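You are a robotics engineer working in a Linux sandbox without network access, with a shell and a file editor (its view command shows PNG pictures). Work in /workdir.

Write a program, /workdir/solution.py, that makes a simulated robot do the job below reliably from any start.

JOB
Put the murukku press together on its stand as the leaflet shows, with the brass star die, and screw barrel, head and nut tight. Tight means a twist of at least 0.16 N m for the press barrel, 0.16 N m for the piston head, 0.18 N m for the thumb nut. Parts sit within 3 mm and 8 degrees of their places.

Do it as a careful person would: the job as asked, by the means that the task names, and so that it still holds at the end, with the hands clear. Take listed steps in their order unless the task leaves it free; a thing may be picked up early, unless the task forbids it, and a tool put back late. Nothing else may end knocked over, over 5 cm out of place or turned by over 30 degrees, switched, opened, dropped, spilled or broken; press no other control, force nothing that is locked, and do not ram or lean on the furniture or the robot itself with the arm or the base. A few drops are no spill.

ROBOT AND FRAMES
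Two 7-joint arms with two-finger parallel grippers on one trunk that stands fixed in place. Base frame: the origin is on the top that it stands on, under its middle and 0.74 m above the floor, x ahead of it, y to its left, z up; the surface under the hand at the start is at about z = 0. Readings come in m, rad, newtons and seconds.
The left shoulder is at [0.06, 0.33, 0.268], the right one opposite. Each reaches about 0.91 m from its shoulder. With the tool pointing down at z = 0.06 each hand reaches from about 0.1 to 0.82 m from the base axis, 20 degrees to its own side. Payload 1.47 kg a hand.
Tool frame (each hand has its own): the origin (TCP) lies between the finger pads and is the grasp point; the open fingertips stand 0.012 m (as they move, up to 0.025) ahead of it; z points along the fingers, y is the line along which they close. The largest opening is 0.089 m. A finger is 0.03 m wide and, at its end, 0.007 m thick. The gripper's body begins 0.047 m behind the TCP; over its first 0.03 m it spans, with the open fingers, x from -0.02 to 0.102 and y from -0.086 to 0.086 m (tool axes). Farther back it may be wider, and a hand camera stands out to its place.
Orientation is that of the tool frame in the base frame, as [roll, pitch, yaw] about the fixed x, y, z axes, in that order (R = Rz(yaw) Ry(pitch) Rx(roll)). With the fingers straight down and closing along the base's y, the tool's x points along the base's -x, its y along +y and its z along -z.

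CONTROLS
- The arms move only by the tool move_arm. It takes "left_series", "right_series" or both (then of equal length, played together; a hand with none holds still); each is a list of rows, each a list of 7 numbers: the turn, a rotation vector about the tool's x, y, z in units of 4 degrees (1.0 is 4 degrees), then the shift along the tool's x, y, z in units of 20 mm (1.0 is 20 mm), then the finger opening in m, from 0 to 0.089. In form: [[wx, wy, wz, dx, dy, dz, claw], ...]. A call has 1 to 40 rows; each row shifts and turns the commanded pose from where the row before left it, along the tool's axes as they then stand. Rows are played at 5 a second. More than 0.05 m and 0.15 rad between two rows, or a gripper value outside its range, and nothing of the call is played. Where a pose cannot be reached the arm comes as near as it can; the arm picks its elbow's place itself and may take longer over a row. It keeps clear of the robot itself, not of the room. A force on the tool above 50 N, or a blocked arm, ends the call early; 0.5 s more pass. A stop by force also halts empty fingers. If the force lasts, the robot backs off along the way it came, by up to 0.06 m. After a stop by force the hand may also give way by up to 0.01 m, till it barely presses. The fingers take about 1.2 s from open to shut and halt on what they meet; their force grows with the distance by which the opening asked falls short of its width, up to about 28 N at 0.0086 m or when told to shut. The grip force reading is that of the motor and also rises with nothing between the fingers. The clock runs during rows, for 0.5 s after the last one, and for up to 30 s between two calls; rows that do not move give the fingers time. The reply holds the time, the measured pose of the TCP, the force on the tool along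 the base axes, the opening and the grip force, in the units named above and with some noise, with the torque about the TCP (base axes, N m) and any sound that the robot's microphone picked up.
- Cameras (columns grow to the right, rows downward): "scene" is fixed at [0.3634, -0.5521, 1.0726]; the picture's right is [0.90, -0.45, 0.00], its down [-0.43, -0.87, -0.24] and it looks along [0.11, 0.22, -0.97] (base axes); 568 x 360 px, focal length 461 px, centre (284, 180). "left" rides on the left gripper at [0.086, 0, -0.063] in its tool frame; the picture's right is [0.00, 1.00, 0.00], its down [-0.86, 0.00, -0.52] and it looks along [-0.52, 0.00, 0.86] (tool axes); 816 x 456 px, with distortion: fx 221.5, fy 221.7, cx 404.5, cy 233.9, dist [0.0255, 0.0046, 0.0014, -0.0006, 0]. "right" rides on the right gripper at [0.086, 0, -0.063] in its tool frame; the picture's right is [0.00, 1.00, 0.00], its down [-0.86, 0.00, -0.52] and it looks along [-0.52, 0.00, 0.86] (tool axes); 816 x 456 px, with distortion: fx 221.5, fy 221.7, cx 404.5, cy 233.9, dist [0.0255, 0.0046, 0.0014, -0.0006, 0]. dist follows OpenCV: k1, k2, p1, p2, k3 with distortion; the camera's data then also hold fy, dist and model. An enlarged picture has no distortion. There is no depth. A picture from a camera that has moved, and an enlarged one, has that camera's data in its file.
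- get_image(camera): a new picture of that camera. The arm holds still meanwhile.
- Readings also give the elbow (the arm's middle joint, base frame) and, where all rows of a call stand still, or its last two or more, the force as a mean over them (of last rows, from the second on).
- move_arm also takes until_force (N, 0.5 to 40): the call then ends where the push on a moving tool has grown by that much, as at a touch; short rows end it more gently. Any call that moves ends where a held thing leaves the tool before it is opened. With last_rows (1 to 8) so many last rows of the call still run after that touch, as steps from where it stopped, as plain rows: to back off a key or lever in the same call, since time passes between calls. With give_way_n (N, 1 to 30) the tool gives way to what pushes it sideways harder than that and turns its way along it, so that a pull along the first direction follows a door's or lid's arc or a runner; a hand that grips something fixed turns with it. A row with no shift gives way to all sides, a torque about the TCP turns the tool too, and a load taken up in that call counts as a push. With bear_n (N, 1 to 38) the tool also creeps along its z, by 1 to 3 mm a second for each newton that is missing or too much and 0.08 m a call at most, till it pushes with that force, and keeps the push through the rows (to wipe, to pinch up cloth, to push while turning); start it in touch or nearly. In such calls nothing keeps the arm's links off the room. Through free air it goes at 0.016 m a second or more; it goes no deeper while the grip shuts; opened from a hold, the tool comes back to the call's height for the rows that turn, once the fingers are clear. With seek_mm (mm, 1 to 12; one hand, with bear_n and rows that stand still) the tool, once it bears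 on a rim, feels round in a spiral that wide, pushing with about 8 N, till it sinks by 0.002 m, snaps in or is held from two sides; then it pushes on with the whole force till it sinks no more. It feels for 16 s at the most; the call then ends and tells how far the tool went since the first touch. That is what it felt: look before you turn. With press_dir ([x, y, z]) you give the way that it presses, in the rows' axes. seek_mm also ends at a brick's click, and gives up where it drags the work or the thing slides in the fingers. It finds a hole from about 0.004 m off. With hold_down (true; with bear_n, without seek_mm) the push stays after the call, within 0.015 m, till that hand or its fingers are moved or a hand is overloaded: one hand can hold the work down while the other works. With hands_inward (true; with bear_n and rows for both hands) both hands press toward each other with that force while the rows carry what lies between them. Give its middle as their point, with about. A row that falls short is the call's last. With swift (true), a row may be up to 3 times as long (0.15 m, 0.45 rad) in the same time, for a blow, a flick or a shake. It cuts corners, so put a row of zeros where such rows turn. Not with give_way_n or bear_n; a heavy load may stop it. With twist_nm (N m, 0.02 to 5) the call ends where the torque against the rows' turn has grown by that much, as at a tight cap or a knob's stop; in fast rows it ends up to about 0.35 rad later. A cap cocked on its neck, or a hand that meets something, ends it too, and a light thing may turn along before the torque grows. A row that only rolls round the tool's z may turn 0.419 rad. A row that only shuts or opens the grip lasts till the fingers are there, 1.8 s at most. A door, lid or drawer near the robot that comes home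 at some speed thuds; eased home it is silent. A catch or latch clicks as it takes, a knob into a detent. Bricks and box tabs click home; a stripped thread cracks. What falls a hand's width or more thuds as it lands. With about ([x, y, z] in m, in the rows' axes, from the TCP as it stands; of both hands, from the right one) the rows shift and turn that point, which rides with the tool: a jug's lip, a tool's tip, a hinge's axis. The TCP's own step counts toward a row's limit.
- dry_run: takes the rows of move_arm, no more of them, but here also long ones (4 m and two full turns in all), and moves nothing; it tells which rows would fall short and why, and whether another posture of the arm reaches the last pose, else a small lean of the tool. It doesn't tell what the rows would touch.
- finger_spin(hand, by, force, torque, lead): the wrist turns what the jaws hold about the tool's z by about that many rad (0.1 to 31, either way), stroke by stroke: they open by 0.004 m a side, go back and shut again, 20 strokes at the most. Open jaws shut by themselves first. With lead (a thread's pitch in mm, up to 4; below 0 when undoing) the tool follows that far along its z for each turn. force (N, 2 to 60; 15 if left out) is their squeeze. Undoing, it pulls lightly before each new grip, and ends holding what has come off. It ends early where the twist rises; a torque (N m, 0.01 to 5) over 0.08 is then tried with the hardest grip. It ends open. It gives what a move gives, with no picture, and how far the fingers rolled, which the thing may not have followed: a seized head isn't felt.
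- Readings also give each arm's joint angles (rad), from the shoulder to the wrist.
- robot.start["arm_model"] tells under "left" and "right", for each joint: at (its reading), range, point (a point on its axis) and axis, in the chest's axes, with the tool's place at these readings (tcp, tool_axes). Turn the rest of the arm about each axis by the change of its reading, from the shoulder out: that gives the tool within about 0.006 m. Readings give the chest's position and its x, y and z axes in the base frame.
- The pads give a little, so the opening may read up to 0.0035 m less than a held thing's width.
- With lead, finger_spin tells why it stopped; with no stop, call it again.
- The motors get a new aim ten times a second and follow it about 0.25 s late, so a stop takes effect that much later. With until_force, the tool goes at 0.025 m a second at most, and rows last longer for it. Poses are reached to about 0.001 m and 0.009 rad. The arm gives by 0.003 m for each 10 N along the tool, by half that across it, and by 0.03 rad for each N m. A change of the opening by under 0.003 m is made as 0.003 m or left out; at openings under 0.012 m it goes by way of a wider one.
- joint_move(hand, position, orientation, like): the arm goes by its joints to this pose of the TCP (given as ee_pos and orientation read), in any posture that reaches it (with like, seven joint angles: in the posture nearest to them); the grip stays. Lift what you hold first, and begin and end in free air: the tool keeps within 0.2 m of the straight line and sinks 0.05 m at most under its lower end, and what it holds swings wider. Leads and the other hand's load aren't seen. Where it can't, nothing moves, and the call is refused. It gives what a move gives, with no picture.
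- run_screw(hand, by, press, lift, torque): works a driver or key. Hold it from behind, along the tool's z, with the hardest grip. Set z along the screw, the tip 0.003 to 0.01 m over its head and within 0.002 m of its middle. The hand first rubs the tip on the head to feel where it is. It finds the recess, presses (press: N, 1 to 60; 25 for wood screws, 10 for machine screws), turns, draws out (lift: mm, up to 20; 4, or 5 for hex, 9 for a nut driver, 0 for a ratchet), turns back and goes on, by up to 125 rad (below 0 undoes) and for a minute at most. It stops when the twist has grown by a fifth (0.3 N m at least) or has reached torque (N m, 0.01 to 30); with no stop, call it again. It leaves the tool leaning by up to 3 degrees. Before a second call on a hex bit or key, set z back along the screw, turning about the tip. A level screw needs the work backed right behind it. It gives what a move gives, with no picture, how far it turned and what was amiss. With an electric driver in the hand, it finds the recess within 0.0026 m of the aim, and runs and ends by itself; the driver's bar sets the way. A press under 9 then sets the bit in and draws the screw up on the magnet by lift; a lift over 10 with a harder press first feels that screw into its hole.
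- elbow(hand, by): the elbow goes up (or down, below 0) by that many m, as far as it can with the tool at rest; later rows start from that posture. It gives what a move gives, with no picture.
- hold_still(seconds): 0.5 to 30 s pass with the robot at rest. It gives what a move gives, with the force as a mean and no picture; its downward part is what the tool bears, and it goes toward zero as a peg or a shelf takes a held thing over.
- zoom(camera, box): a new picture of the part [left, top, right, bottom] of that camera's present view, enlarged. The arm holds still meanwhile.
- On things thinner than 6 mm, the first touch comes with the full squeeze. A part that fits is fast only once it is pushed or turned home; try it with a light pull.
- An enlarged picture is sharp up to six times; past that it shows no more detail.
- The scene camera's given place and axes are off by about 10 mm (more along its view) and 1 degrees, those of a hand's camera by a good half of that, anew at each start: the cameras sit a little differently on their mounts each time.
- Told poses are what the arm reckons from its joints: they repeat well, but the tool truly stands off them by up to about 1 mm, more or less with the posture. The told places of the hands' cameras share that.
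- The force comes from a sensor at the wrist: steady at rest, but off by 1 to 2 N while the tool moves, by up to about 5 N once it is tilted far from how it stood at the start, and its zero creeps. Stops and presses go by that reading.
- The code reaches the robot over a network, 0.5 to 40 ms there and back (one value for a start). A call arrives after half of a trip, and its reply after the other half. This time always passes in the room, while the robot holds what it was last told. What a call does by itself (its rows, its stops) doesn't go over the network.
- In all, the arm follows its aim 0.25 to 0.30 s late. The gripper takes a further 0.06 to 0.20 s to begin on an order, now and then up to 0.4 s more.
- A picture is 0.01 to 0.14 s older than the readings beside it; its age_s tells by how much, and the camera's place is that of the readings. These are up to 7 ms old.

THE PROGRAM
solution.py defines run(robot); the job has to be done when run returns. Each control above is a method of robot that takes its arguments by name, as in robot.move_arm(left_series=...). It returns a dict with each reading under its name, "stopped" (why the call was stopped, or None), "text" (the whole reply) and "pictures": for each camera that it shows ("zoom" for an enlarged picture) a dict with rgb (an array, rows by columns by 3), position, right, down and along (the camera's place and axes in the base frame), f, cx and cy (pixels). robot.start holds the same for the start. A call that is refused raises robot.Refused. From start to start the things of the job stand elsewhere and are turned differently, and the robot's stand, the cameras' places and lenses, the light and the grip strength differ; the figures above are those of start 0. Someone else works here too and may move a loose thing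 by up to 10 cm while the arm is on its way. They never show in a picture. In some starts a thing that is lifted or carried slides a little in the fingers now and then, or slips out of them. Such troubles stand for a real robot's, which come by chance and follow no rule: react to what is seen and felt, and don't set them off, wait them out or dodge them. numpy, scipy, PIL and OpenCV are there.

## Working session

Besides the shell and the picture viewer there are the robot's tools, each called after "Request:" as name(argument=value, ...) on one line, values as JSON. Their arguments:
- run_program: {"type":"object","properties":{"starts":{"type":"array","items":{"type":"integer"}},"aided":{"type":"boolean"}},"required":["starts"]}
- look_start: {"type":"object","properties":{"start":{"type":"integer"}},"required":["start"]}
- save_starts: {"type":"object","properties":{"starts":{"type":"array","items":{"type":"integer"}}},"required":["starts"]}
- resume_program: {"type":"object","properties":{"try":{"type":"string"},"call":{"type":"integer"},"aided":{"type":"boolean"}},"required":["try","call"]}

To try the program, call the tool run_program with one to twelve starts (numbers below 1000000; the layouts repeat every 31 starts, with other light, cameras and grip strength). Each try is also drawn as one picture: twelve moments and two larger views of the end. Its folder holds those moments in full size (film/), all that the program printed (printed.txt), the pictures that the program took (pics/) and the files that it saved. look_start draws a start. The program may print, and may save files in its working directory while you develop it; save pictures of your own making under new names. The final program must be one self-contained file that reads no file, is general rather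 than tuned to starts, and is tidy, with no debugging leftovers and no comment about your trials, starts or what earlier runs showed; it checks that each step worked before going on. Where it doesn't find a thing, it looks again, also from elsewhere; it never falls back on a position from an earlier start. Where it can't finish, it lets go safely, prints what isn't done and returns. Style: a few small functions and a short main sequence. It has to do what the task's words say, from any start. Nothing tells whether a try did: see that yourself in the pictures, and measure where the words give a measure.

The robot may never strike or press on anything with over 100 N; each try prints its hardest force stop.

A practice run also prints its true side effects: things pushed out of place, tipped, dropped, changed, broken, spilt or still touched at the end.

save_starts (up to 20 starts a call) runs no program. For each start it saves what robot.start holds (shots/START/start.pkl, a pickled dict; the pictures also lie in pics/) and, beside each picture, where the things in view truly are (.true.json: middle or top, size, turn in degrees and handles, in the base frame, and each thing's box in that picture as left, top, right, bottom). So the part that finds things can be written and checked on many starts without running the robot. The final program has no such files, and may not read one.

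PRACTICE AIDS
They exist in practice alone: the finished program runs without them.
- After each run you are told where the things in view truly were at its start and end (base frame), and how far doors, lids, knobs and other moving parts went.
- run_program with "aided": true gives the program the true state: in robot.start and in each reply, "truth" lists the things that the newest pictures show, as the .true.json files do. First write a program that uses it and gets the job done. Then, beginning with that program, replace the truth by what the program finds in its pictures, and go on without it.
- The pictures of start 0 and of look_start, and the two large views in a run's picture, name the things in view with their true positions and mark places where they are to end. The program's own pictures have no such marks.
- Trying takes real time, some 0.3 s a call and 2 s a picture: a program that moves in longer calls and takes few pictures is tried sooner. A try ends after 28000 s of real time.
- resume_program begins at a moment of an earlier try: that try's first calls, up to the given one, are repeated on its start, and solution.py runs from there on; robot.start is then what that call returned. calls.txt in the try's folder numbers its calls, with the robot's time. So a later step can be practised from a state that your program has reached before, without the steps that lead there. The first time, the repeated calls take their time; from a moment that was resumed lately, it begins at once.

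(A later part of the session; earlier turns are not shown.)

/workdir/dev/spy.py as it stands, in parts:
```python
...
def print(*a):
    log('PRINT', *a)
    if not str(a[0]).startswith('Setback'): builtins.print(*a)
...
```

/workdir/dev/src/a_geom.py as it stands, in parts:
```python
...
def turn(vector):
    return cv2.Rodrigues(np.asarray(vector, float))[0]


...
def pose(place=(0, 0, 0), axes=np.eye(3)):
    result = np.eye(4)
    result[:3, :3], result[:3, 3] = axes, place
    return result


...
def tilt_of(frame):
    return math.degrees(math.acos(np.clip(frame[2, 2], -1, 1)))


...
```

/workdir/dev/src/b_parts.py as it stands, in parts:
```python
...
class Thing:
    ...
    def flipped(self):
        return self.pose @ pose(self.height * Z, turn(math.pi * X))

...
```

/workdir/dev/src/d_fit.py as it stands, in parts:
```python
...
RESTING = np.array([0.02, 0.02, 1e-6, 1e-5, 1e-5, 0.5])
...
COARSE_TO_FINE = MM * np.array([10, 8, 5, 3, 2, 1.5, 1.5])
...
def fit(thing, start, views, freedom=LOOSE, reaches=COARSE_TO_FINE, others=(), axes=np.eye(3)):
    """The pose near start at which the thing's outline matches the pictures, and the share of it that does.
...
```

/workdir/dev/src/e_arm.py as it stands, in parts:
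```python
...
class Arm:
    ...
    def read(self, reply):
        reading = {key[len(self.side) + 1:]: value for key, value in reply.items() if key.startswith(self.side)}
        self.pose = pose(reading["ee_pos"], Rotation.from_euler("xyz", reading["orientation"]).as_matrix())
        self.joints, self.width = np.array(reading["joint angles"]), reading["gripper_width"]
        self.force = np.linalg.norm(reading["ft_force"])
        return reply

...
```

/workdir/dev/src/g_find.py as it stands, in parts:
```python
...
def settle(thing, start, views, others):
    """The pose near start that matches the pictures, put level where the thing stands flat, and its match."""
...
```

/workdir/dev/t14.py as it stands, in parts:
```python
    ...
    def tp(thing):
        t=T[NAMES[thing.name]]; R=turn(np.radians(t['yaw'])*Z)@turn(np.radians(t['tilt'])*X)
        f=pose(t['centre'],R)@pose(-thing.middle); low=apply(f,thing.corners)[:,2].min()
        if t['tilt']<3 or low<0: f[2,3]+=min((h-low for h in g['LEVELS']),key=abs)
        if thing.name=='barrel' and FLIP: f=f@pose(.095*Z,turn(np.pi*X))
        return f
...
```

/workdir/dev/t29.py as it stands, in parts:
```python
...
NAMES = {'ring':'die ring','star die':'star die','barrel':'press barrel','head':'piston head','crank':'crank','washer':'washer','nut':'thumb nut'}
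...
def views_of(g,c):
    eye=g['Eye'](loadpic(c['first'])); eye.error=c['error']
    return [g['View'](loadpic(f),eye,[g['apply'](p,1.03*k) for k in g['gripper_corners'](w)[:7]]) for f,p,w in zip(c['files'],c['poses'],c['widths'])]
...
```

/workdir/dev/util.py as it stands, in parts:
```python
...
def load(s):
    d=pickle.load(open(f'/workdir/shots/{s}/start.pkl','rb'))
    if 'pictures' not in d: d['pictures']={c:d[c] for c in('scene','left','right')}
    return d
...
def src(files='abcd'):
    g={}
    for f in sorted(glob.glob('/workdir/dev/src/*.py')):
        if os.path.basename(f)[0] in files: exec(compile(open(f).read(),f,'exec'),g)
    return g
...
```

```bash
cd /workdir && cat dev/src/j_build.py dev/src/k_main.py
```

```text
# ---------------------------------------------------------------- working at the press

PALM = 0.047
HOPS = np.vstack([circle(1.2 * MM * count, count=max(1, 6 * count)) for count in range(4)])

# The height of each part's foot: where it meets the press if it is off the axis, where it first rests, and at home.
HEIGHTS = {"ring": (0.022, 0.017, 0.017), "star die": (0.040, 0.0365, 0.020), "barrel": (0.033, 0.029, 0.0226),
           "head": (0.1176, 0.042, 0.035), "crank": (0.166, 0.151, 0.142), "washer": (0.166, 0.156, 0.154),
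           "nut": (0.166, 0.163, 0.157)}


def sweep(world, arm, tool, opening, rise, ignoring=()):
    """The longest clockwise run of poses that a hand can take round the press, at this pose and above it."""
    axis = pose(world.axis)
    frames = [axis @ pose(axes=turn(-yaw * Z)) @ inverse(axis) @ tool for yaw in YAWS]
    points = world.obstacles(but=[arm.load, world.stack[0], *ignoring])
    out = np.linalg.norm((points - world.axis)[:, :2], axis=1)
    points, hand = points[(out > 0.032) & (out < 0.35)], gripper_boxes(opening)
    fine = world.reaches(arm, frames) & world.reaches(arm, [shifted(frame, rise * Z) for frame in frames])
    fine = [ok and world.clearance([frame], hand, points) > 6 * MM for frame, ok in zip(frames, fine)]
    runs = [list(run) for ok, run in itertools.groupby(range(2 * len(fine)), lambda i: fine[i % len(fine)]) if ok]
    return [frames[index % len(frames)] for index in max(runs, key=len, default=[])[:len(frames) - 3]]


def builders(world):
    """The arms that can work over the stand from above; failing that, the nearer one."""
    tool = from_above(world.axis + 0.07 * Z, 0)
    able = [arm for arm in world.arms if len(sweep(world, arm, tool, 0.05, 0.19, world.located())) > 8]
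    return able or [min(world.arms, key=lambda arm: np.linalg.norm(arm.chain.shoulder - world.axis))]


def middle_first(frames):
    return [frames[index] for index in sorted(range(len(frames)), key=lambda i: abs(i - len(frames) / 2 + 0.5))]


def go_over_press(world, arm, tools, rise):
    """Goes to a pose this far above the first of the tool poses that can be reached; returns that one."""
    for tool in unlike(enumerate(tools), lambda tool: tool, 8):
        if try_travel(world, arm, shifted(tool, rise * Z), [tool]):
            return tool
    raise NoRoom(f"the {arm.side} hand cannot get over the press")


def choose_plan(world, thing, failed):
    """The arm to take a thing with, and whether that can put it straight onto the press."""
    for direct, arms in ((True, builders(world)), (False, world.arms)):
        costs = {arm: next(grasps_for(world, arm, thing, direct), [math.inf])[0] for arm in arms
                 if (arm, direct) not in failed}
        for arm in costs:
            costs[arm] += 4 * max(np.linalg.norm((place - arm.chain.shoulder)[:2]) - 0.58 for place in
                                  (thing.centre, world.axis if direct else thing.centre, arm.chain.shoulder + 0.58 * X))
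        if min(costs.values(), default=math.inf) < math.inf:
            return min(costs, key=costs.get), direct
    return None, False


def fetch(world, thing, enough=None):
    """Gets a part into a hand that can put it onto the press; first sets it upright or nearer, if need be.

    Given a test for what is enough, it only sets the part down anew till that is met.
    """
    failed, seen_by = set(), None
    for _ in range(18):
        if thing.pose is None:
            search(world, thing)
        if enough and enough(thing):
            return None
        arm, direct = choose_plan(world, thing, failed | {(arm, True) for arm in world.arms if enough})
        if arm is None and seen_by:
            break
        arm = arm or best_viewer(world, thing.centre, 0.14)
        if direct and world.gauged_by is not arm:
            gauge_stack(world, arm)
        if seen_by is not arm:
            seen_by = arm if inspect(world, arm, thing) else None
            if seen_by is None and thing.pose is not None:
                failed.add((arm, direct))
        elif not pick(world, arm, thing, direct):
            failed.add((arm, direct))
        elif direct:
            return arm
        else:
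            put_down(world, arm)
            failed, seen_by = set(), None
    raise Trouble(f"the {thing.name} is out of reach")


def stand_up(world, thing):
    """Sets a lying part on its end before it can roll away."""
    fetch(world, thing, enough=lambda part: abs(part.pose[2, 2]) > 0.9)


def clear_press(world, but):
    """Moves aside the loose parts that lie across the stand."""
    def is_clear(part):
        return np.linalg.norm((apply(part.pose, part.skin) - world.axis)[:, :2], axis=1).min() > 0.05
    for part in world.located(but=[but, *world.stack]):
        if part.name in HEIGHTS:
            fetch(world, part, enough=is_clear)


def check_press(world, arm):
    """Makes sure, just before a part goes down, that the press is where it was measured."""
    thing = arm.load
    thing.pose = arm.pose @ arm.grasp.hold
    stand = world.stack[0]
    frame, match = fit(stand, stand.pose, [arm.zoom(stand.centre, 0.085)], RESTING, others=world.located(but=[stand]))
    if match < 0.35 or gap(frame, stand.pose) > 3.5 * MM:
        world.gauged_by = None
        raise Trouble("the stand has been moved")


def carry_to_press(world, thing, order=middle_first):
    """Fetches a part and holds it upright just over the press; gives the arm and the part's pose at first rest."""
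    clear_press(world, thing)
    arm, (rim, rest, _) = fetch(world, thing), HEIGHTS[thing.name]
    rise = rim - rest + 0.02
    tools = sweep(world, arm, pose(world.axis + rest * Z) @ inverse(arm.grasp.hold), arm.grasp.opening, rise)
    frame = go_over_press(world, arm, order(tools), rise) @ arm.grasp.hold
    check_press(world, arm)
    look_in_hand(arm)
    arm.go(shifted(frame, rise * Z) @ inverse(arm.grasp.hold))
    return arm, frame


def foot_height(arm):
    return (arm.pose @ arm.grasp.hold)[2, 3]


def touch_rim(arm, frame):
    """Learns how high the load sits in the fingers by setting it on the rim, just beside its place."""
    rim, rest, _ = HEIGHTS[arm.load.name]
    tool = shifted(frame, (rim - rest) * Z + 0.005 * arm.aim[:3, 1]) @ inverse(arm.grasp.hold)
    arm.go(shifted(tool, 0.02 * Z))
    touched = arm.feel(shifted(tool, -0.008 * Z), 3)
    sag = foot_height(arm) - rim
    if not touched or abs(sag) > 8 * MM:
        raise Trouble(f"the {arm.load.name} sits askew in the fingers")
    arm.grasp.hold = inverse(arm.pose) @ shifted(arm.pose @ arm.grasp.hold, -sag * Z)


def seat(world, arm, frame):
    """Lowers the load to its first rest, hopping round that place for as long as it stands on the rim."""
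    rim, rest, home = HEIGHTS[arm.load.name]
    touch_rim(arm, frame)
    tool, end = frame @ inverse(arm.grasp.hold), max(home, rest - 0.01) - rest - 0.004
    for hop in HOPS[:19] if arm.load.tall else HOPS:
        raised = shifted(arm.aim, 3 * MM * Z)
        arm.go(raised, shifted(tool, hop + (raised[2, 3] - tool[2, 3]) * Z))
        if not arm.feel(shifted(tool, hop + max(rim - rest - 0.005, end) * Z), 2, 0.4 * MM):
            arm.feel(shifted(tool, hop + end * Z), 3)
        if not arm.holds(arm.grasp.width):
            raise Trouble(f"the {arm.load.name} has slipped")
        if foot_height(arm) < rest + min(3 * MM, (rim - rest) / 2):
            return
    world.gauged_by = None
    raise Trouble(f"the {arm.load.name} does not go into its place")


def leave_on_press(world, arm):
    thing = arm.load
    let_go(arm)
    thing.pose = pose(world.axis + HEIGHTS[thing.name][2] * Z, turn(bearing(thing.pose[:3, 0]) * Z))
    thing.turns = 0.0
    world.stack.append(thing)


def mount(world, thing):
    """Puts a part onto the press and lets go of it."""
    arm, frame = carry_to_press(world, thing)
    seat(world, arm, frame)
    leave_on_press(world, arm)


def feel_top(world, expected):
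    """The height at which the shut fingertips touch the press on its axis."""
    arm = world.gauged_by
    arm.claw, tip = SHUT, finger_tip(SHUT)
    tools = sweep(world, arm, from_above(world.axis + (expected + tip) * Z, 0), SHUT, 0.03)
    tool = go_over_press(world, arm, sorted(tools, key=arm.off), 0.03)
    arm.go(shifted(tool, 0.017 * Z))
    arm.feel(shifted(tool, -0.008 * Z), 3)
    height = arm.pose[2, 3] - tip
    arm.go(shifted(tool, 0.04 * Z), stride=0.02)
    return height


def drop_die(world, die):
    """Lets the die fall into the ring from the ring's rim, and feels whether it lies flat in there."""
    if die not in world.stack:
        arm, frame = carry_to_press(world, die)
        arm.feel(shifted(frame, -0.006 * Z) @ inverse(arm.grasp.hold), 3)
        leave_on_press(world, arm)
    above = feel_top(world, die.top) - die.top
    if above < -3 * MM:
        world.take_off(die)
    if abs(above) > 3 * MM:
        raise Trouble("the die does not lie in the ring")


def key_crank(world, crank):
    """Sets the crank on the square and turns it, bearing lightly, till it drops home."""
    def knob_away(tools):
        arm = world.gauged_by
        helper = unit((world.other(arm).chain.shoulder - world.axis) * (1, 1, 0))
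        return sorted(tools[:-7] or tools[:1], key=lambda tool: (tool @ arm.grasp.hold)[:3, 0] @ turn(0.8 * Z) @ helper)
    arm, frame = carry_to_press(world, crank, knob_away)
    seat(world, arm, frame)
    for angle in (1.75, -1.75, 1.75):
        if foot_height(arm) > HEIGHTS["crank"][2] + 3 * MM:
            arm.roll(angle, 0.05, wait=3, bear_n=4, twist_nm=0.06)
            arm.roll(0, wait=10, bear_n=6)
    if foot_height(arm) > HEIGHTS["crank"][2] + 3 * MM:
        raise Trouble("the crank does not drop onto the square")
    leave_on_press(world, arm)


# ---------------------------------------------------------------- screwing

PITCHES = {"barrel": 2 * MM, "head": 2 * MM, "nut": MM}


def come_to_turn(world, height, opening, rise):
    """Brings the hand over the press, wound back for a stroke; gives the arm, its pose lower down, and the stroke."""
    arm, step = world.gauged_by, YAWS[1]
    arm.claw = opening
    tools = sweep(world, arm, from_above(world.axis + height * Z, 0), opening, rise)
    start = go_over_press(world, arm, middle_first(tools), rise)
    here = next(index for index, tool in enumerate(tools) if tool is start)
    back, ahead = (next((count for count in range(len(way), 0, -2) if arm.can_go([start] + way[:count])), 0)
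                   for way in (tools[:here][::-1], tools[here + 1:]))
    if back + ahead < 2:
        raise NoRoom(f"the {arm.side} hand has no room to turn")
    arm.roll(-back * step, wait=1)
    return arm, tools[here - back], (back + ahead) * step


def wind_back(arm, start, opening):
    """Opens the fingers and rolls them back to the pose at which a stroke starts."""
    arm.grip(opening)
    angle = (bearing(start[:3, 0]) - bearing(arm.aim[:3, 0]) + 0.1) % (2 * math.pi) - 0.1
    arm.go(start @ pose(axes=turn(angle * Z)))
    arm.roll(-angle, wait=1)


def run_down(world, thing):
    """Turns a part down its thread, stroke by stroke, till it bottoms."""
    (_, rest, home), (_, waist, width, depth) = HEIGHTS[thing.name], thing.waists[0]
    pitch, opening = PITCHES[thing.name], width + 0.012
    arm, start, stroke = come_to_turn(world, rest + waist - depth + finger_tip(width), opening, 0.04)
    if arm.feel(start, 6, 3 * MM):
        raise Trouble(f"the fingers do not get round the {thing.name}")
    stops, most = 0, thing.turns + (rest - home) / pitch + 3
    while stops < 2 and thing.turns < most:
        if not arm.shut_on(width):
            world.take_off(thing)
            raise Trouble(f"the {thing.name} is not on the press")
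        before = bearing(arm.pose[:3, 0])
        stopped = arm.roll(stroke, 0.16, wait=3, bear_n=4, twist_nm=0.08)
        angle = (before - bearing(arm.pose[:3, 0]) + 0.1) % (2 * math.pi) - 0.1
        thing.turns, stops = thing.turns + angle / (2 * math.pi), stops + 1 if stopped else 0
        wind_back(arm, shifted(start, -min(thing.turns * pitch, rest - home) * Z), opening)
    arm.go(shifted(arm.aim, 0.04 * Z), stride=0.02)


def twist_home(arm, start, stroke, opening, angle, twist, **options):
    """Turns on, by this angle at the most, till the twist has been met twice; tells whether it has."""
    met = 0
    for _ in range(math.ceil(angle / min(stroke, 1.5)) + 2):
        arm.grip(SHUT)
        if options:
            arm.roll(0, wait=10, **options)
        met += arm.roll(min(stroke, 1.5), 0.04, wait=2, twist_nm=twist, **options)
        wind_back(arm, start, opening)
        if met == 2:
            break
    return met == 2


def check_thread(world, thing, top):
    """Makes sure that a part is all the way down, and that it was its thread that took it there."""
    if top > thing.top + 2.5 * MM:
        raise Trouble(f"the {thing.name} does not run down its thread")
    if thing.turns < 1.5:
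        world.stack.remove(thing)
        if thing.name == "barrel":
            thing.pose = thing.flipped()
        raise Trouble(f"the thread of the {thing.name} has not taken")


def tighten_under_palm(world, thing):
    """Tightens a part while the palm bears on it, so that the ring cannot turn on the stand."""
    opening = thing.waists[0][2] + 0.008
    arm, start, stroke = come_to_turn(world, thing.top - PALM, opening, 0.08)
    arm.feel(shifted(start, 0.012 * Z), 6, 3 * MM)
    arm.feel(shifted(start, -0.005 * Z), 3)
    start = shifted(start, (arm.pose[2, 3] - start[2, 3] + MM) * Z)
    try:
        check_thread(world, thing, arm.pose[2, 3] + PALM)
        return any(twist_home(arm, start, stroke, opening, 2.5, 0.24, bear_n=push) for push in (14, 22))
    finally:
        arm.grip(opening)
        arm.go(shifted(arm.aim, 0.08 * Z), stride=0.02)


def screw_on(world, thing):
    """Puts a threaded part onto the press, runs it down and tightens it."""
    if thing not in world.stack:
        mount(world, thing)
    if world.gauged_by is None:
        gauge_stack(world, builders(world)[0])
    try:
        run_down(world, thing)
        if not (tighten_nut if thing.name == "nut" else tighten_under_palm)(world, thing):
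            raise Trouble(f"the {thing.name} does not come tight")
    finally:
        world.gauged_by = None


def blocking_poses(world, helper):
    """Poses in which shut fingers stand in the path of the crank's knob, each with the knob's way to them."""
    builder, knob, options = world.other(helper), bearing(world.things["crank"].pose[:3, 0]), []
    for yaw, pitch in itertools.product(YAWS, np.radians((-80, -65, -50, 65, 80))):
        axes = turn(yaw * Z) @ turn(pitch * Y) @ DOWN
        out = -unit(axes[:, 2] * (1, 1, 0))
        tool = pose(world.axis + 0.053 * out + 0.165 * Z - finger_tip(SHUT) * axes[:, 2], axes)
        way = (knob - bearing(out)) % math.tau
        crowding = 1 + out @ unit((builder.chain.shoulder - world.axis) * (1, 1, 0))
        options.append((tool, way, 0.08 * way + 0.5 * crowding + abs(abs(pitch) - 1.2) + 0.3 * (pitch > 0)))
    options = list(itertools.compress(options, reachable(world, helper, [option[0] for option in options])))
    points, hand = world.obstacles(), gripper_boxes(SHUT)

    def extra(option):
        return 0 if world.clearance([backed(option[0], back) for back in (0, 0.03, STANDOFF)], hand, points) > 0.01 else None
    return unlike(best_first(options, [option[2] for option in options], extra), lambda option: option[0], 8)


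def stop_steadying(world, helper):
    helper.steadying = False
    make_way(world, helper, helper.aim)
    helper.go(backed(helper.aim, STANDOFF), stride=0.015)


def tighten_nut(world, nut):
    """Tightens the nut while the other hand blocks the crank, so that the press cannot turn along."""
    check_thread(world, nut, feel_top(world, nut.top))
    (_, waist, width, depth), helper = nut.waists[0], world.other(world.gauged_by)
    height, opening = nut.pose[2, 3] + waist - depth + finger_tip(width), width + 0.012
    gauge_stack(world, world.gauged_by)
    for tool, way, _ in blocking_poses(world, helper):
        helper.claw = SHUT
        if try_travel(world, helper, backed(tool, STANDOFF), [tool]):
            helper.steadying = True
            try:
                if helper.feel(tool, 3, 3 * MM):
                    continue
                arm, start, stroke = come_to_turn(world, height, opening, 0.04)
                tight = not arm.feel(start, 6, 3 * MM) and any(
                    twist_home(arm, start, stroke, opening, way + 1.5, twist) for twist in (0.25, 0.21))
                arm.go(shifted(arm.aim, 0.04 * Z), stride=0.02)
                return tight
            except NoRoom:
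                continue
            finally:
                stop_steadying(world, helper)
    return False


# ---------------------------------------------------------------- the job

STEPS = [(mount, "ring", "ring in the stand"), (drop_die, "star die", "star die in the ring"),
         (screw_on, "barrel", "barrel screwed in"), (screw_on, "head", "head screwed on"),
         (key_crank, "crank", "crank on the square"), (mount, "washer", "washer on the stud"),
         (screw_on, "nut", "nut screwed on")]


def empty_hand(world, arm):
    """Puts the load down on a bare spot; what is gone or badly held is let down where it is and noted as lost."""
    thing = arm.load
    arm.grip(SHUT)
    thing.pose = arm.pose @ arm.grasp.hold
    with contextlib.suppress(Trouble):
        if arm.holds(arm.grasp.width):
            if np.linalg.norm((thing.pose[:3, 3] - world.axis)[:2]) < 0.02:
                arm.go(shifted(arm.aim, (HEIGHTS[thing.name][0] + 0.02 - foot_height(arm)) * Z), stride=0.01)
            put_down(world, arm)
    if arm.load:
        arm.aim = arm.pose
        if arm.width > 3 * MM:
            arm.move(shifted(arm.aim, -arm.aim[2, 3] * Z), stride=2 * MM, until_force=3)
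        let_go(arm)
        thing.lose()


def recover(world):
    """Leaves both hands empty and in free air."""
    for arm in world.arms:
        arm.aim = arm.pose
        if arm.load:
            empty_hand(world, arm)
        elif not arm.waiting:
            arm.grip(min(OPEN, arm.width + 0.012) if arm.claw == SHUT else arm.claw)
            arm.move(backed(arm.aim, 0.05), stride=0.015)


def persist(world, action, *arguments, tries=12):
    """Tries an action several times; tells whether it has worked."""
    for _ in range(tries):
        try:
            action(world, *arguments)
            return True
        except Trouble as trouble:
            print(f"Setback: {trouble}.")
            if action is not recover and not persist(world, recover, tries=3):
                break
    return False


def withdraw(world):
    for arm in world.arms:
        make_way(world, arm, arm.aim)


def run(robot):
    world, steps = World(robot), list(STEPS)
    if persist(world, get_bearings, robot, tries=2) and persist(world, survey, tries=3):
        persist(world, stand_up, world.things["barrel"], tries=3)
        while steps and persist(world, steps[0][0], world.things[steps[0][1]]):
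            steps.pop(0)
        persist(world, withdraw, tries=2)
    print("Not done: " + ", ".join(step[2] for step in steps) if steps else "The press is put together and tight.")
```

```bash
cd /workdir && cat dev/spy.py dev/x5.py dev/t14.py dev/mock.py dev/lg.sh dev/sm.sh dev/build.py; cat dev/t31.py; ls runs | tail -30; df -h . | tail -1
```

```text
# ---- development harness
import builtins, time as _time, pickle as _pickle
np.set_printoptions(precision=4, suppress=True, linewidth=200)
_log = open('log.txt', 'w')
def log(*a):
    builtins.print(*a, file=_log); _log.flush()
def print(*a):
    log('PRINT', *a)
    if not str(a[0]).startswith('Setback'): builtins.print(*a)
NAMES = {'stand':'press stand','ring':'die ring','star die':'star die','barrel':'press barrel','head':'piston head','crank':'crank','washer':'washer','nut':'thumb nut','steel die':'sev die','copper die':'ribbon die','leaflet':'murukku press leaflet'}
TRUTH = {}
class Spy:
    def __init__(s, robot):
        s._r, s.start, s.Refused, s.n = robot, robot.start, robot.Refused, 0
        s.pics = 0; s.last = 'right'
        for t in robot.start.get('truth', []): TRUTH[t['name']] = t
    def __getattr__(s, name):
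        def call(**k):
            t0 = _time.time(); s.n += 1
            try: r = getattr(s._r, name)(**k)
            except s._r.Refused as e:
                log('  #%d %s REFUSED %s' % (s.n, name, e)); raise
            for t in r.get('truth', []): TRUTH[t['name']] = t
            side = k.get('hand') or k.get('camera') or ('left' if 'left_series' in k else 'right' if 'right_series' in k else None)
            opts = {a.replace('left_series', 'n').replace('right_series', 'n'): (len(b) if 'series' in a else np.round(b, 4).tolist() if isinstance(b, (float, list)) else b) for a, b in k.items() if a not in ('hand', 'camera')}
            extra = [l for l in r['text'].split('\n') if l and not l.startswith(('left_', 'right_', 'chest', 'time', 'truth'))]
            if name in ('zoom', 'get_image'):
                s.pics += 1; log('  #%d %s %s pic%d' % (s.n, name, side, s.pics))
            elif name == 'dry_run':
                if 'would fall short' in r['text']: log('  #%d dry %s %.300s' % (s.n, side, r['text'].replace('\n', ' ')))
            else:
                side = side or getattr(s, 'last', 'right'); s.last = side
                o = r[side + '_orientation']; R = Rotation.from_euler('xyz', o).as_matrix()
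                log('  #%d %s %s %s t=%.0f p=%s tilt=%.1f yaw=%.0f f=%s tq=%s w=%.4f g=%.0f q=%s %s' % (s.n, name[:6], side[0], opts, r['time'], np.array(r[side + '_ee_pos']), np.degrees(np.arccos(min(1, -R[2, 2]))), np.degrees(np.arctan2(-R[1, 1] * 0 - R[0, 1], R[1, 1])), np.round(r[side + '_ft_force'], 1), np.round(r[side + '_torque'], 2), r[side + '_gripper_width'], r[side + '_gripper_force'], np.round(r[side + '_joint angles'], 1), ' | '.join(e for e in extra if 'joints allow' not in e).replace('the force on the tool changed by as much as was asked','FORCE')[:700]))
            return r
        return call
def tell(*names):
    for n in names:
        t = TRUTH.get(NAMES.get(n, n))
        if t: log('   TRUTH', n, t['centre'], 'yaw', t['yaw'], 'tilt', t['tilt'], t['foot_top_z'], {k: v for k, v in t.items() if k not in ('name', 'centre', 'yaw', 'tilt', 'foot_top_z', 'size', 'box')} or '')

SHOTS = []; TAG = ['']
def _wrap(name):
    plain = getattr(Arm, name)
    def call(self, *a):
        view = plain(self, *a)
        SHOTS.append(dict(n=self.robot.n, kind='zoom' if name == 'zoom' else self.side, side=self.side, tag=TAG[0], pose=self.pose, width=self.width, args=a[:2], error=self.eye.error,
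                          load=self.load and self.load.name, hold=self.grasp and self.grasp.hold, truth={k: dict(v) for k, v in TRUTH.items()}))
        _pickle.dump(SHOTS, open('shots.pkl', 'wb'))
        return view
    setattr(Arm, name, call)
_wrap('zoom'); _wrap('look')
def tagged(*names):
    for name in names:
        def wrapper(*a, _f=globals()[name], _n=name, **k):
            old = TAG[0]; TAG[0] = ' '.join([_n] + [x.name for x in a if isinstance(x, Thing)]); log('>', TAG[0], *[x.side for x in a if isinstance(x, Arm)])
            try: return _f(*a, **k)
            except Trouble as e: log('< TROUBLE in', TAG[0], ':', e); raise
            finally: TAG[0] = old
        globals()[name] = wrapper

import copy as _copy, os as _os, traceback as _tb
RESUME = None
def _truth(thing):
    t = TRUTH.get(NAMES.get(thing.name, ''))
    return 'true %s tilt %s yaw %s' % (t['centre'], t['tilt'], t['yaw']) if t else ''
def _after(name, show):
    f = globals()[name]
    def w(*a, **k):
        r = f(*a, **k); log('  =', name, show(r, *a)); return r
    globals()[name] = w
def _where(thing): return 'lost' if thing.pose is None else '%s tilt %.1f' % (thing.centre, tilt_of(thing.pose))
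_after('identify', lambda r, w, t, *a: '%s %s %s %s' % (t.name, r, _where(t), _truth(t)))
_after('inspect', lambda r, w, a, t: '%s %s %s %s' % (t.name, r, _where(t), _truth(t)))
_after('gauge_stack', lambda r, w, a: '%s stand %s %s | %s' % (w.axis, w.stack[0].pose[:2, 3], _truth(w.stack[0]), _truth(w.stack[-1])))
_after('choose_plan', lambda r, w, t, f: '%s %s %s' % (t.name, r[0] and r[0].side, r[1]))
_after('look_in_hand', lambda r, a: '%s %s slid %s %s %s' % (a.load.name, r, change(a.load.pose, a.pose @ a.grasp.hold), apply(a.pose @ a.grasp.hold, a.load.middle), _truth(a.load)))
_after('feel_top', lambda r, w, e: '%.4f expected %.4f' % (r, e))
_after('foot_height', lambda r, a: '%.4f' % r)
_after('fit_mounting', lambda r, e, *a: '%.2f %s' % (r, change(np.eye(4), e.error)))
_fit = fit
def fit(thing, start, views, *a, **k):
    r = _fit(thing, start, views, *a, **k)
    import sys
    who = sys._getframe(1).f_code.co_name
    if who in ('last_look', 'look_in_hand', 'check_press', 'fit_stack'): log('    fit', who, thing.name, '%.2f' % r[1], change(start, r[0]))
    return r
tagged('survey', 'calibrate', 'inspect', 'search', 'gauge_stack', 'pick', 'put_down', 'look_in_hand', 'check_press', 'last_look', 'seat', 'feel_top', 'run_down', 'tighten_under_palm', 'tighten_nut', 'stop_steadying', 'recover', 'withdraw')
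def _state(world):
    return dict(things={n: (t.pose, t.lost_at) for n, t in world.things.items()}, stack=[t.name for t in world.stack], gauged=world.gauged_by and world.gauged_by.side,
                boards=[b.pose for b in world.boards], leaflet=world.leaflet.pose, walls=world.walls, bare=world.bare, truth=TRUTH,
                arms=[dict(aim=a.aim, claw=a.claw, posts=a.posts, eye=vars(a.eye)) for a in world.arms])
def _restore(world, s):
    for n, (p, m) in s['things'].items(): world.things[n].pose = p
    world.stack = [world.things[n] for n in s['stack']]; world.gauged_by = next((a for a in world.arms if a.side == s['gauged']), None)
    for b, p in zip(world.boards, s['boards']): b.pose = p
    world.leaflet.pose, world.walls, world.bare = s['leaflet'], s['walls'], s['bare']; TRUTH.update(s['truth'])
    for a, d in zip(world.arms, s['arms']): a.aim, a.claw, a.posts = d['aim'], d['claw'], d['posts']; vars(a.eye).update(d['eye'])
_persist, _run, CK = persist, run, {}
def persist(world, action, *a, **k):
    robot = world.arms[0].robot
    if action is stand_up: CK[-1] = (robot.n, _copy.deepcopy(_state(world))); _pickle.dump(CK, open('ck.pkl', 'wb')); log('==== STEP -1 call', robot.n)
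    elif action.__name__ != 'wrapper' and a and isinstance(a[0], Thing):
        step = [i for i, s in enumerate(STEPS) if s[0] is action and s[1] == a[0].name][0]
        log('==== STEP', step, STEPS[step][2], 'call', robot.n, 'real %.0f cpu %.0f' % (_time.time() - T0, _time.process_time()))
        CK[step] = (robot.n, _copy.deepcopy(_state(world))); _pickle.dump(CK, open('ck.pkl', 'wb'))
    return _persist(world, action, *a, **k)
def run(robot):
    global T0
    T0 = _time.time(); robot = Spy(robot)
    try:
        if not RESUME:
            _pickle.dump({k: v for k, v in robot.start.items()}, open('start.pkl', 'wb')); _run(robot)
        else:
            d, first, last = RESUME; robot.n, s = _pickle.load(open(d + '/ck.pkl', 'rb'))[first]
            robot.start = _pickle.load(open(d + '/start.pkl', 'rb')); _pickle.dump(robot.start, open('start.pkl', 'wb'))
            world = World(robot); r = robot.hold_still(seconds=0.5)
            for a in world.arms: a.read(r)
            _restore(world, s)
            if first < 0: persist(world, stand_up, world.things['barrel'], tries=3); first = 0
            for action, name, _ in STEPS[first:last]:
                if not persist(world, action, world.things[name]): print('FAILED', name); break
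            else:
                if last >= len(STEPS): persist(world, withdraw, tries=2)
    except Exception:
        log(_tb.format_exc()); builtins.print(_tb.format_exc()[-600:])
    log('END real %.0f cpu %.0f' % (_time.time() - T0, _time.process_time()))
"""Planning check of the whole job on the kinematic mock, perception replaced by truth."""
from mock import *
import time, traceback
def trial(s,verbose=False):
    g=src('abcdefghijk'); G=type('G',(),g); pose,turn,Z,X,Y,apply=g['pose'],g['turn'],g['Z'],g['X'],g['Y'],g['apply']
    T=true(s); robot=Mock(g,s); out=[]
    for d in glob.glob('/workdir/runs/02[35]_start%d'%s): T=dict(pickle.load(open(d+'/shots.pkl','rb'))[-1]['truth'],**T)
    def tp(thing):
        t=T[NAMES[thing.name]]; R=turn(np.radians(t['yaw'])*Z)@turn(np.radians(t['tilt'])*X)
        f=pose(t['centre'],R)@pose(-thing.middle); low=apply(f,thing.corners)[:,2].min()
        if t['tilt']<3 or low<0: f[2,3]+=min((h-low for h in g['LEVELS']),key=abs)
        if thing.name=='barrel' and FLIP: f=f@pose(.095*Z,turn(np.pi*X))
        return f
    def identify(world,thing,*a):
        if NAMES[thing.name] in T: thing.pose=tp(thing); return True
    def spot(world,*a): world.stack[0].pose=tp(world.stack[0]); return True
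    def map_table(world,views):
        for b,n in zip(world.boards,('die board','crank board')): b.pose=pose(T[n]['centre'][:2]+[0],turn(np.radians(T[n]['yaw'])*Z)) if n in T else None
        world.bare=world.on_bench(apply(world.leaflet.pose,g['box'](np.arange(-.55,.55,.01),np.arange(-.42,-.1,.01),[0])))
    g.update(identify=identify,spot_stand=spot,map_table=map_table,settle=lambda th,st,v,o:(st,1.0),fit=lambda th,st,*a,**k:(st,1.0),fit_mounting=lambda *a:1.0,fit_stack=lambda w,v:(w.stack[0].pose[:3,3].copy(),)*2)
    g['ends_mistaken']=lambda *a:False; g['check_thread']=lambda *a:None
    A=g['Arm']; bp=g['best_place']; g['best_place']=lambda v,m,f,st,an:(f[0],1) if st==0 else bp(v,m,f,st,an)
    def feel(self,goal,force=4,stride=.001):
        who=sys._getframe(1).f_code.co_name
        up=0 if force==6 else {'seat':.004,'touch_rim':.008,'feel_top':.008,'drop_die':.006,'tighten_under_palm':.005,'put_down':.012,'pick':.005}.get(who,0)
        self.move(g['shifted'](goal,up*Z),stride=.01); return up>0
    def shut_on(self,width): self.claw=0.0; robot.held[self.side]=width; self.grip(0); return True
    grip0=A.grip
    def grip(self,claw):
        if claw>0: robot.held[self.side]=0
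        grip0(self,claw)
    roll0=A.roll
    def roll(self,angle,step=.41,wait=0,**o):
        roll0(self,angle,step,wait,**o); return 'twist_nm' in o
    A.feel,A.shut_on,A.grip,A.roll=feel,shut_on,grip,roll
    def wrap(name,show):
        f=g[name]
        def w(*a,**k):
            r=f(*a,**k); out.append(show(r,*a))
            if verbose: print(out[-1])
            return r
        g[name]=w
    wrap('pick',lambda r,w,a,t,d:'%s%s%s%s'%(t.name[:2],a.side[0].upper(),'' if d else '*','(%.0f)'%np.degrees(g['slant'](a.aim)) if r else '!'))
    wrap('come_to_turn',lambda r,*a:'s%.1f'%r[2]); wrap('stop_steadying',lambda r,w,h:'help(%.0f%s)'%(np.degrees(g['slant'](h.aim)),'u' if h.aim[2,0]>0 else 'd'))
    g['print']=lambda *a:out.append('['+a[0]+']') if 'put together' not in a[0] else None
    if os.environ.get('STEPS'): g['STEPS']=g['STEPS'][:int(os.environ['STEPS'])]
    if HOOK: HOOK(g,robot)
    t0=time.time()
    try: g['run'](robot)
    except Exception: traceback.print_exc()
    print(s,' '.join(out),'t=%.0f calls %d pics %d dry %d/%d cpu %.0f'%(robot.t,robot.calls,robot.pics,robot.dryfail,robot.dry,time.time()-t0),flush=True)
HOOK=None; FLIP=bool(os.environ.get('FLIP'))
if __name__=='__main__':
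  for s in map(int,sys.argv[1:]): trial(s)
"""Kinematic stand-in for the robot: no physics, no pictures."""
from util import *
class Mock:
    class Refused(Exception): pass
    def __init__(s, g, start):
        s.g=g; s.start=load(start); s.t=0; s.calls=0; s.pics=0; s.dry=0; s.dryfail=0
        R=g['Rotation']; chest=g['pose'](s.start['chest position'],np.transpose(s.start['chest axes']))
        s.ch={k:g['Chain'](s.start['arm_model'][k],chest) for k in('left','right')}
        s.P={k:g['pose'](s.start[k+'_ee_pos'],R.from_euler('xyz',s.start[k+'_orientation']).as_matrix()) for k in s.ch}
        s.q={k:np.array(s.start[k+'_joint angles']) for k in s.ch}; s.w={k:0.089 for k in s.ch}
        s.mount={k:g['inverse'](s.P[k])@g['pose'](p['position'],np.c_[p['right'],p['down'],p['along']]) for k,p in s.start['pictures'].items() if k in s.ch}
        s.held={}; s.track=[]
    def ik(s,side,q,G):
        g=s.g; ch=s.ch[side]; q=q.copy()
        for _ in range(30):
            F,pv,ax=ch.forward(q[None]); F,pv,ax=F[0],pv[0],ax[0]
            m=np.r_[G[:3,3]-F[:3,3],0.2*g['turn_vector'](G[:3,:3]@F[:3,:3].T)]
            if np.linalg.norm(m)<2e-4: return q,True
            J=np.c_[np.cross(ax,F[:3,3]-pv),0.2*ax]; W=J*np.array([1,1,.2,1,.5,1,1])[:,None]
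            st=W@np.linalg.solve(J.T@W+2e-4*np.eye(6),m)
            N=np.eye(7)-W@np.linalg.solve(J.T@W+2e-4*np.eye(6),J.T)
            q=np.clip(q+st/max(1,abs(st).max()/.4)+N@(np.array([0,0,-.15,0,0,0,0])*q),ch.limits[:,0]+.02,ch.limits[:,1]-.02)
        return q,np.linalg.norm(m)<2e-3
    def body(s,side,q,P):
        pv=s.ch[side].forward(q[None])[1][0]
        return np.vstack([np.linspace(pv[1],pv[3],6),np.linspace(pv[3],pv[5],6),np.linspace(P[:3,3],s.g['apply'](P,[0,0,-.3]),6)])
    def sim(s,side,rows,long=False):
        g=s.g; P=s.P[side].copy(); q=s.q[side]; why=None; o='left' if side=='right' else 'right'; B=s.body(o,s.q[o],s.P[o]); path=[]
        if not 1<=len(rows)<=40: raise s.Refused('rows %d'%len(rows))
        for i,r in enumerate(rows):
            w=np.radians(4)*np.array(r[:3]); d=0.02*np.array(r[3:6])
            if not long and (np.linalg.norm(d)>.05 or (np.linalg.norm(w)>.15 and (np.linalg.norm(w[:2])>1e-3 or abs(w[2])>.419))): raise s.Refused('long row')
            n=int(max(1,np.ceil(np.linalg.norm(d)/.05),np.ceil(np.linalg.norm(w)/.3)))
            for k in range(1,n+1):
                Q=P@g['pose'](d*k/n,g['turn'](w*k/n)); q,ok=s.ik(side,q,Q)
                if not ok: why=why or 'limits row %d q=%s'%(i,q.round(1))
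                A=s.body(side,q,Q)
                if np.linalg.norm(A[:,None]-B,axis=2).min()<0.06: why=why or 'other arm'
                path.append((Q,q))
            P=Q
        return P,q,why,path
    def reply(s,**k):
        r=dict(stopped=None,text='',time=s.t,pictures={})
        for a in s.ch:
            r.update({a+'_ee_pos':s.P[a][:3,3].copy(),a+'_orientation':s.g['Rotation'].from_matrix(s.P[a][:3,:3]).as_euler('xyz'),a+'_joint angles':s.q[a],a+'_gripper_width':s.w[a],a+'_gripper_force':0,a+'_ft_force':np.zeros(3),a+'_torque':np.zeros(3)})
        r.update(k); s.calls+=1; return r
    def move_arm(s,**k):
        side='left' if 'left_series' in k else 'right'; rows=k[side+'_series']
        P,q,why,path=s.sim(side,rows)
        if why: print('   MOCK falls short',side,why,P[:3,3])
        s.track+=[(side,)+p for p in path]
        s.P[side],s.q[side]=P,q; s.w[side]=max(rows[-1][6],s.held.get(side,0)); s.t+=.2*len(rows)+.5
        return s.reply()
    def dry_run(s,**k):
        side='left' if 'left_series' in k else 'right'; why=s.sim(side,k[side+'_series'],True)[2]; s.dry+=1; s.dryfail+=bool(why)
        return s.reply(text='would fall short '+why if why else 'ok')
    def hold_still(s,seconds): s.t+=seconds; return s.reply()
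    def pic(s,camera):
        p=dict(s.start['pictures'][camera]); s.pics+=1; p['rgb']=p['rgb'][:8,:8]; p.pop('dist',0)
        if camera in s.ch:
            C=s.P[camera]@s.mount[camera]; p.update(position=C[:3,3],right=C[:3,0],down=C[:3,1],along=C[:3,2])
        return p
    def get_image(s,camera): return s.reply(pictures={camera:s.pic(camera)})
    def zoom(s,camera,box): return s.reply(pictures={'zoom':s.pic(camera)})
#!/bin/bash
# usage: lg.sh run [from-pattern] [to-pattern] [width] ; full call lines
sed -n "/${2:-.}/,/${3:-^END}/p" /workdir/runs/$1/log.txt | sed 's/ q=\[[^]]*\]//; s/; the commanded pose.*//; s/move_a /mv /; s/  */ /g; s/{.n.: /{/; s/stopped in row \([0-9]*\) ([a-z]* hand):/row\1/; s/ tilt=0.[0-9]//; s/\[ /[/g' | tr -d "'" | grep -v -e ' zoom ' -e ' get_image ' | cut -c1-${4:-220}
#!/bin/bash
# usage: sm.sh run [from] [to] [width]; summary lines only
/workdir/dev/lg.sh "$1" "$2" "$3" ${4:-170} | grep -v -e '^ #' -e '^> '
import sys,glob,os
# usage: build.py letters [extra files...]
letters=sys.argv[1]
out=''.join(open(f).read() for f in sorted(glob.glob('/workdir/dev/src/*.py')) if letters=='all' or os.path.basename(f)[0] in letters)
for f in sys.argv[2:]: out+=open('/workdir/dev/'+f).read()
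compile(out,'solution.py','exec')
open('/workdir/solution.py','w').write(out); print(len(out.split('\n')),'lines')
import sys,time; sys.path.insert(0,'/workdir/dev')
from util import *
from t29 import views_of, pairs, NAMES
g=src('abcdefg'); globals().update({k:g[k] for k in('pose','fit','settle','apply','tilt_of','RESTING','COARSE_TO_FINE','turn')})
things=g['make_things'](); rng=np.random.default_rng(0)
for name in sys.argv[1:]:
    f='dev/pairs_%s.pkl'%name.replace(' ','')
    if not os.path.exists(f): pickle.dump(pairs(g,name),open(f,'wb'))
    E=[];M=[];bad=[]
    for c in pickle.load(open(f,'rb')):
        T=c['truth']
        if T['tilt']>1 or np.linalg.norm(np.array(c['guess'])-T['centre'])>0.03: continue
        V=views_of(g,c); t=things[name]; start=pose(np.array(T['centre'])-t.middle+rng.normal(0,0.001,3))
        fr,m=settle(t,start,V,[]); e=apply(fr,t.middle)-T['centre']; E.append(np.linalg.norm(e[:2])); M.append(m)
        if tilt_of(fr)>0.1 or abs(e[2])>0.002 or m<0.7: bad.append('%s:%d m%.2f t%.0f dz%.1f'%(c['run'],c['n'],m,tilt_of(fr),e[2]*1e3))
    print(name,len(E),'xy rms %.2f max %.2f  match mean %.2f min %.2f'%(1e3*np.sqrt(np.mean(np.square(E))),1e3*max(E),np.mean(M),min(M)),bad)
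026_start2
026_start28
026_start3
027_start2
027_start28
027_start3
028_start28
029_start0
029_start1
029_start13
029_start18
029_start2
029_start3
030_start18
031_start0
031_start1
031_start13
031_start18
031_start2
031_start3
032_start0
032_start1
032_start11
032_start13
032_start18
032_start4
032_start6
032_start8
033_start0
034_start0
/dev/vda        252G  3.1G   79G   4% /
```

```bash
cd /workdir && cat > dev/t32.py <<'E'
import sys,time; sys.path.insert(0,'/workdir/dev')
from util import *
from t29 import views_of, pairs, NAMES
g=src('abcdefg'); globals().update({k:g[k] for k in('pose','fit','settle','apply','tilt_of','RESTING','COARSE_TO_FINE','turn','circle','logs','ndimage','Z','MM')})
things=g['make_things'](); rng=np.random.default_rng(0); nut=things['nut']
for c in pickle.load(open('dev/pairs_nut.pkl','rb')):
    T=c['truth']
    if np.linalg.norm(np.array(c['guess'])-T['centre'])>0.03: continue
    V=views_of(g,c); start=pose(np.array(T['centre'])-nut.middle)
    nut.pose,m=settle(nut,start,V,[])
    if abs(nut.pose[2,2])<0.99: print(c['run'],c['n'],'tilted',T['tilt'],tilt_of(nut.pose)); continue
    res=[]
    for k in range(2):
        res.append(g['top_mistaken'](nut,V))
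        nut.pose=fit(nut,nut.flipped(),V,RESTING,COARSE_TO_FINE[2:])[0]
    print(c['run'],c['n'],T['tilt'],'%.2f'%m,res)
E
python dev/t32.py
python - <<'E'
import sys; sys.path.insert(0,'/workdir/dev')
s=open('/workdir/dev/t14.py').read()
s=s.replace("        if NAMES[thing.name] in T: thing.pose=tp(thing); return True","        if thing.pose is not None: return True\n        if NAMES[thing.name] in T: thing.pose=tp(thing); return True")
s=s.replace("g['ends_mistaken']=lambda *a:False","g['mistaken']=lambda *a:False")
s=s.replace("{'seat':.004,","{'seat':0 if force==2 else .004,")
s=s.replace("if thing.name=='barrel' and FLIP: f=f@pose(.095*Z,turn(np.pi*X))","if thing.name in FLIP: f=f@pose(thing.height*Z,turn(np.pi*X))")
s=s.replace("FLIP=bool(os.environ.get('FLIP'))","FLIP=os.environ.get('FLIP','').split(',')")
open('/workdir/dev/t14.py','w').write(s)
E
cd dev; (timeout 500 python t14.py 11 1 > m0.txt 2>&1 &) ; FLIP=nut,ring timeout 500 python t14.py 0 4 > m1.txt 2>&1; cat m0.txt m1.txt
```

```text
025_start11 92 0 1.08 [np.False_, np.True_]
025_start16 97 0 1.05 [np.False_, np.True_]
025_start18 79 0 1.08 [np.False_, np.True_]
025_start22 101 0 1.10 [np.False_, np.True_]
025_start24 75 0 0.98 [np.False_, np.True_]
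025_start25 101 0 1.10 [np.False_, np.True_]
025_start26 79 tilted 59 17.704361578698073
025_start29 82 0 1.10 [np.False_, np.True_]
025_start3 76 0 1.10 [np.False_, np.True_]
025_start6 75 0 1.10 [np.False_, np.True_]
025_start8 77 0 1.10 [np.False_, np.True_]
031_start13 522 0 1.10 [np.False_, np.True_]
031_start18 414 0 0.97 [np.False_, np.True_]
031_start2 462 0 1.10 [np.False_, np.True_]
031_start3 530 0 1.08 [np.False_, np.True_]
031_start3 550 0 1.08 [np.False_, np.True_]
031_start3 571 0 1.09 [np.False_, np.True_]
031_start3 592 0 0.87 [np.False_, np.True_]
032_start0 847 0 1.10 [np.False_, np.True_]
032_start0 872 0 1.08 [np.False_, np.True_]
032_start0 883 0 1.08 [np.False_, np.True_]
032_start1 421 tilted 60 18.68102297129461
032_start13 1128 0 1.10 [np.False_, np.True_]
032_start18 396 0 1.07 [np.False_, np.True_]
032_start18 414 0 1.10 [np.False_, np.True_]
032_start18 442 0 1.06 [np.False_, np.True_]
032_start6 418 0 1.10 [np.False_, np.True_]
032_start6 439 0 1.08 [np.False_, np.True_]
032_start6 450 0 1.10 [np.False_, np.True_]
032_start6 470 0 1.09 [np.False_, np.True_]
032_start8 624 0 1.10 [np.False_, np.True_]
032_start8 658 0 1.08 [np.False_, np.True_]
032_start8 689 0 1.08 [np.False_, np.True_]
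032_start8 722 0 1.08 [np.False_, np.True_]
11 baL*(30) heR*(33) riL*(5) riL(0) stL(0) baL(0) s5.2 s5.2 heL(0) s5.2 s5.2 crL(0) waL(10) nuL*(10) nuL(0) s5.2 s3.4 help(65d) t=654 calls 461 pics 74 dry 0/95 cpu 218
1 baL*(38) riL(0) stL(0) baL(0) s5.2 s5.2 heL*(34) heL(0) s5.2 s5.2 crL(0) waL(0) nuL*(17) nuL(0) s5.2 s2.9 help(65d) t=611 calls 424 pics 66 dry 0/84 cpu 154
0 baR*(40) riR*(60) riR*(50) riR(0) stR(0) baR(0) s5.2 s5.2 heR*(23) heR(0) s5.2 s5.2 crR*(0) crR(0) waR(0) nuR*(60) nuR*(30) nuR(0) s5.2 s3.7 help(65d) t=709 calls 506 pics 82 dry 0/100 cpu 312
```

```bash
cd /workdir && cat dev/m1.txt; pkill -f t14.py; python dev/build.py all spy.py x5.py
```

```text
0 baR*(40) riR*(60) riR*(50) riR(0) stR(0) baR(0) s5.2 s5.2 heR*(23) heR(0) s5.2 s5.2 crR*(0) crR(0) waR(0) nuR*(60) nuR*(30) nuR(0) s5.2 s3.7 help(65d) t=709 calls 506 pics 82 dry 0/100 cpu 312
2020 lines
```

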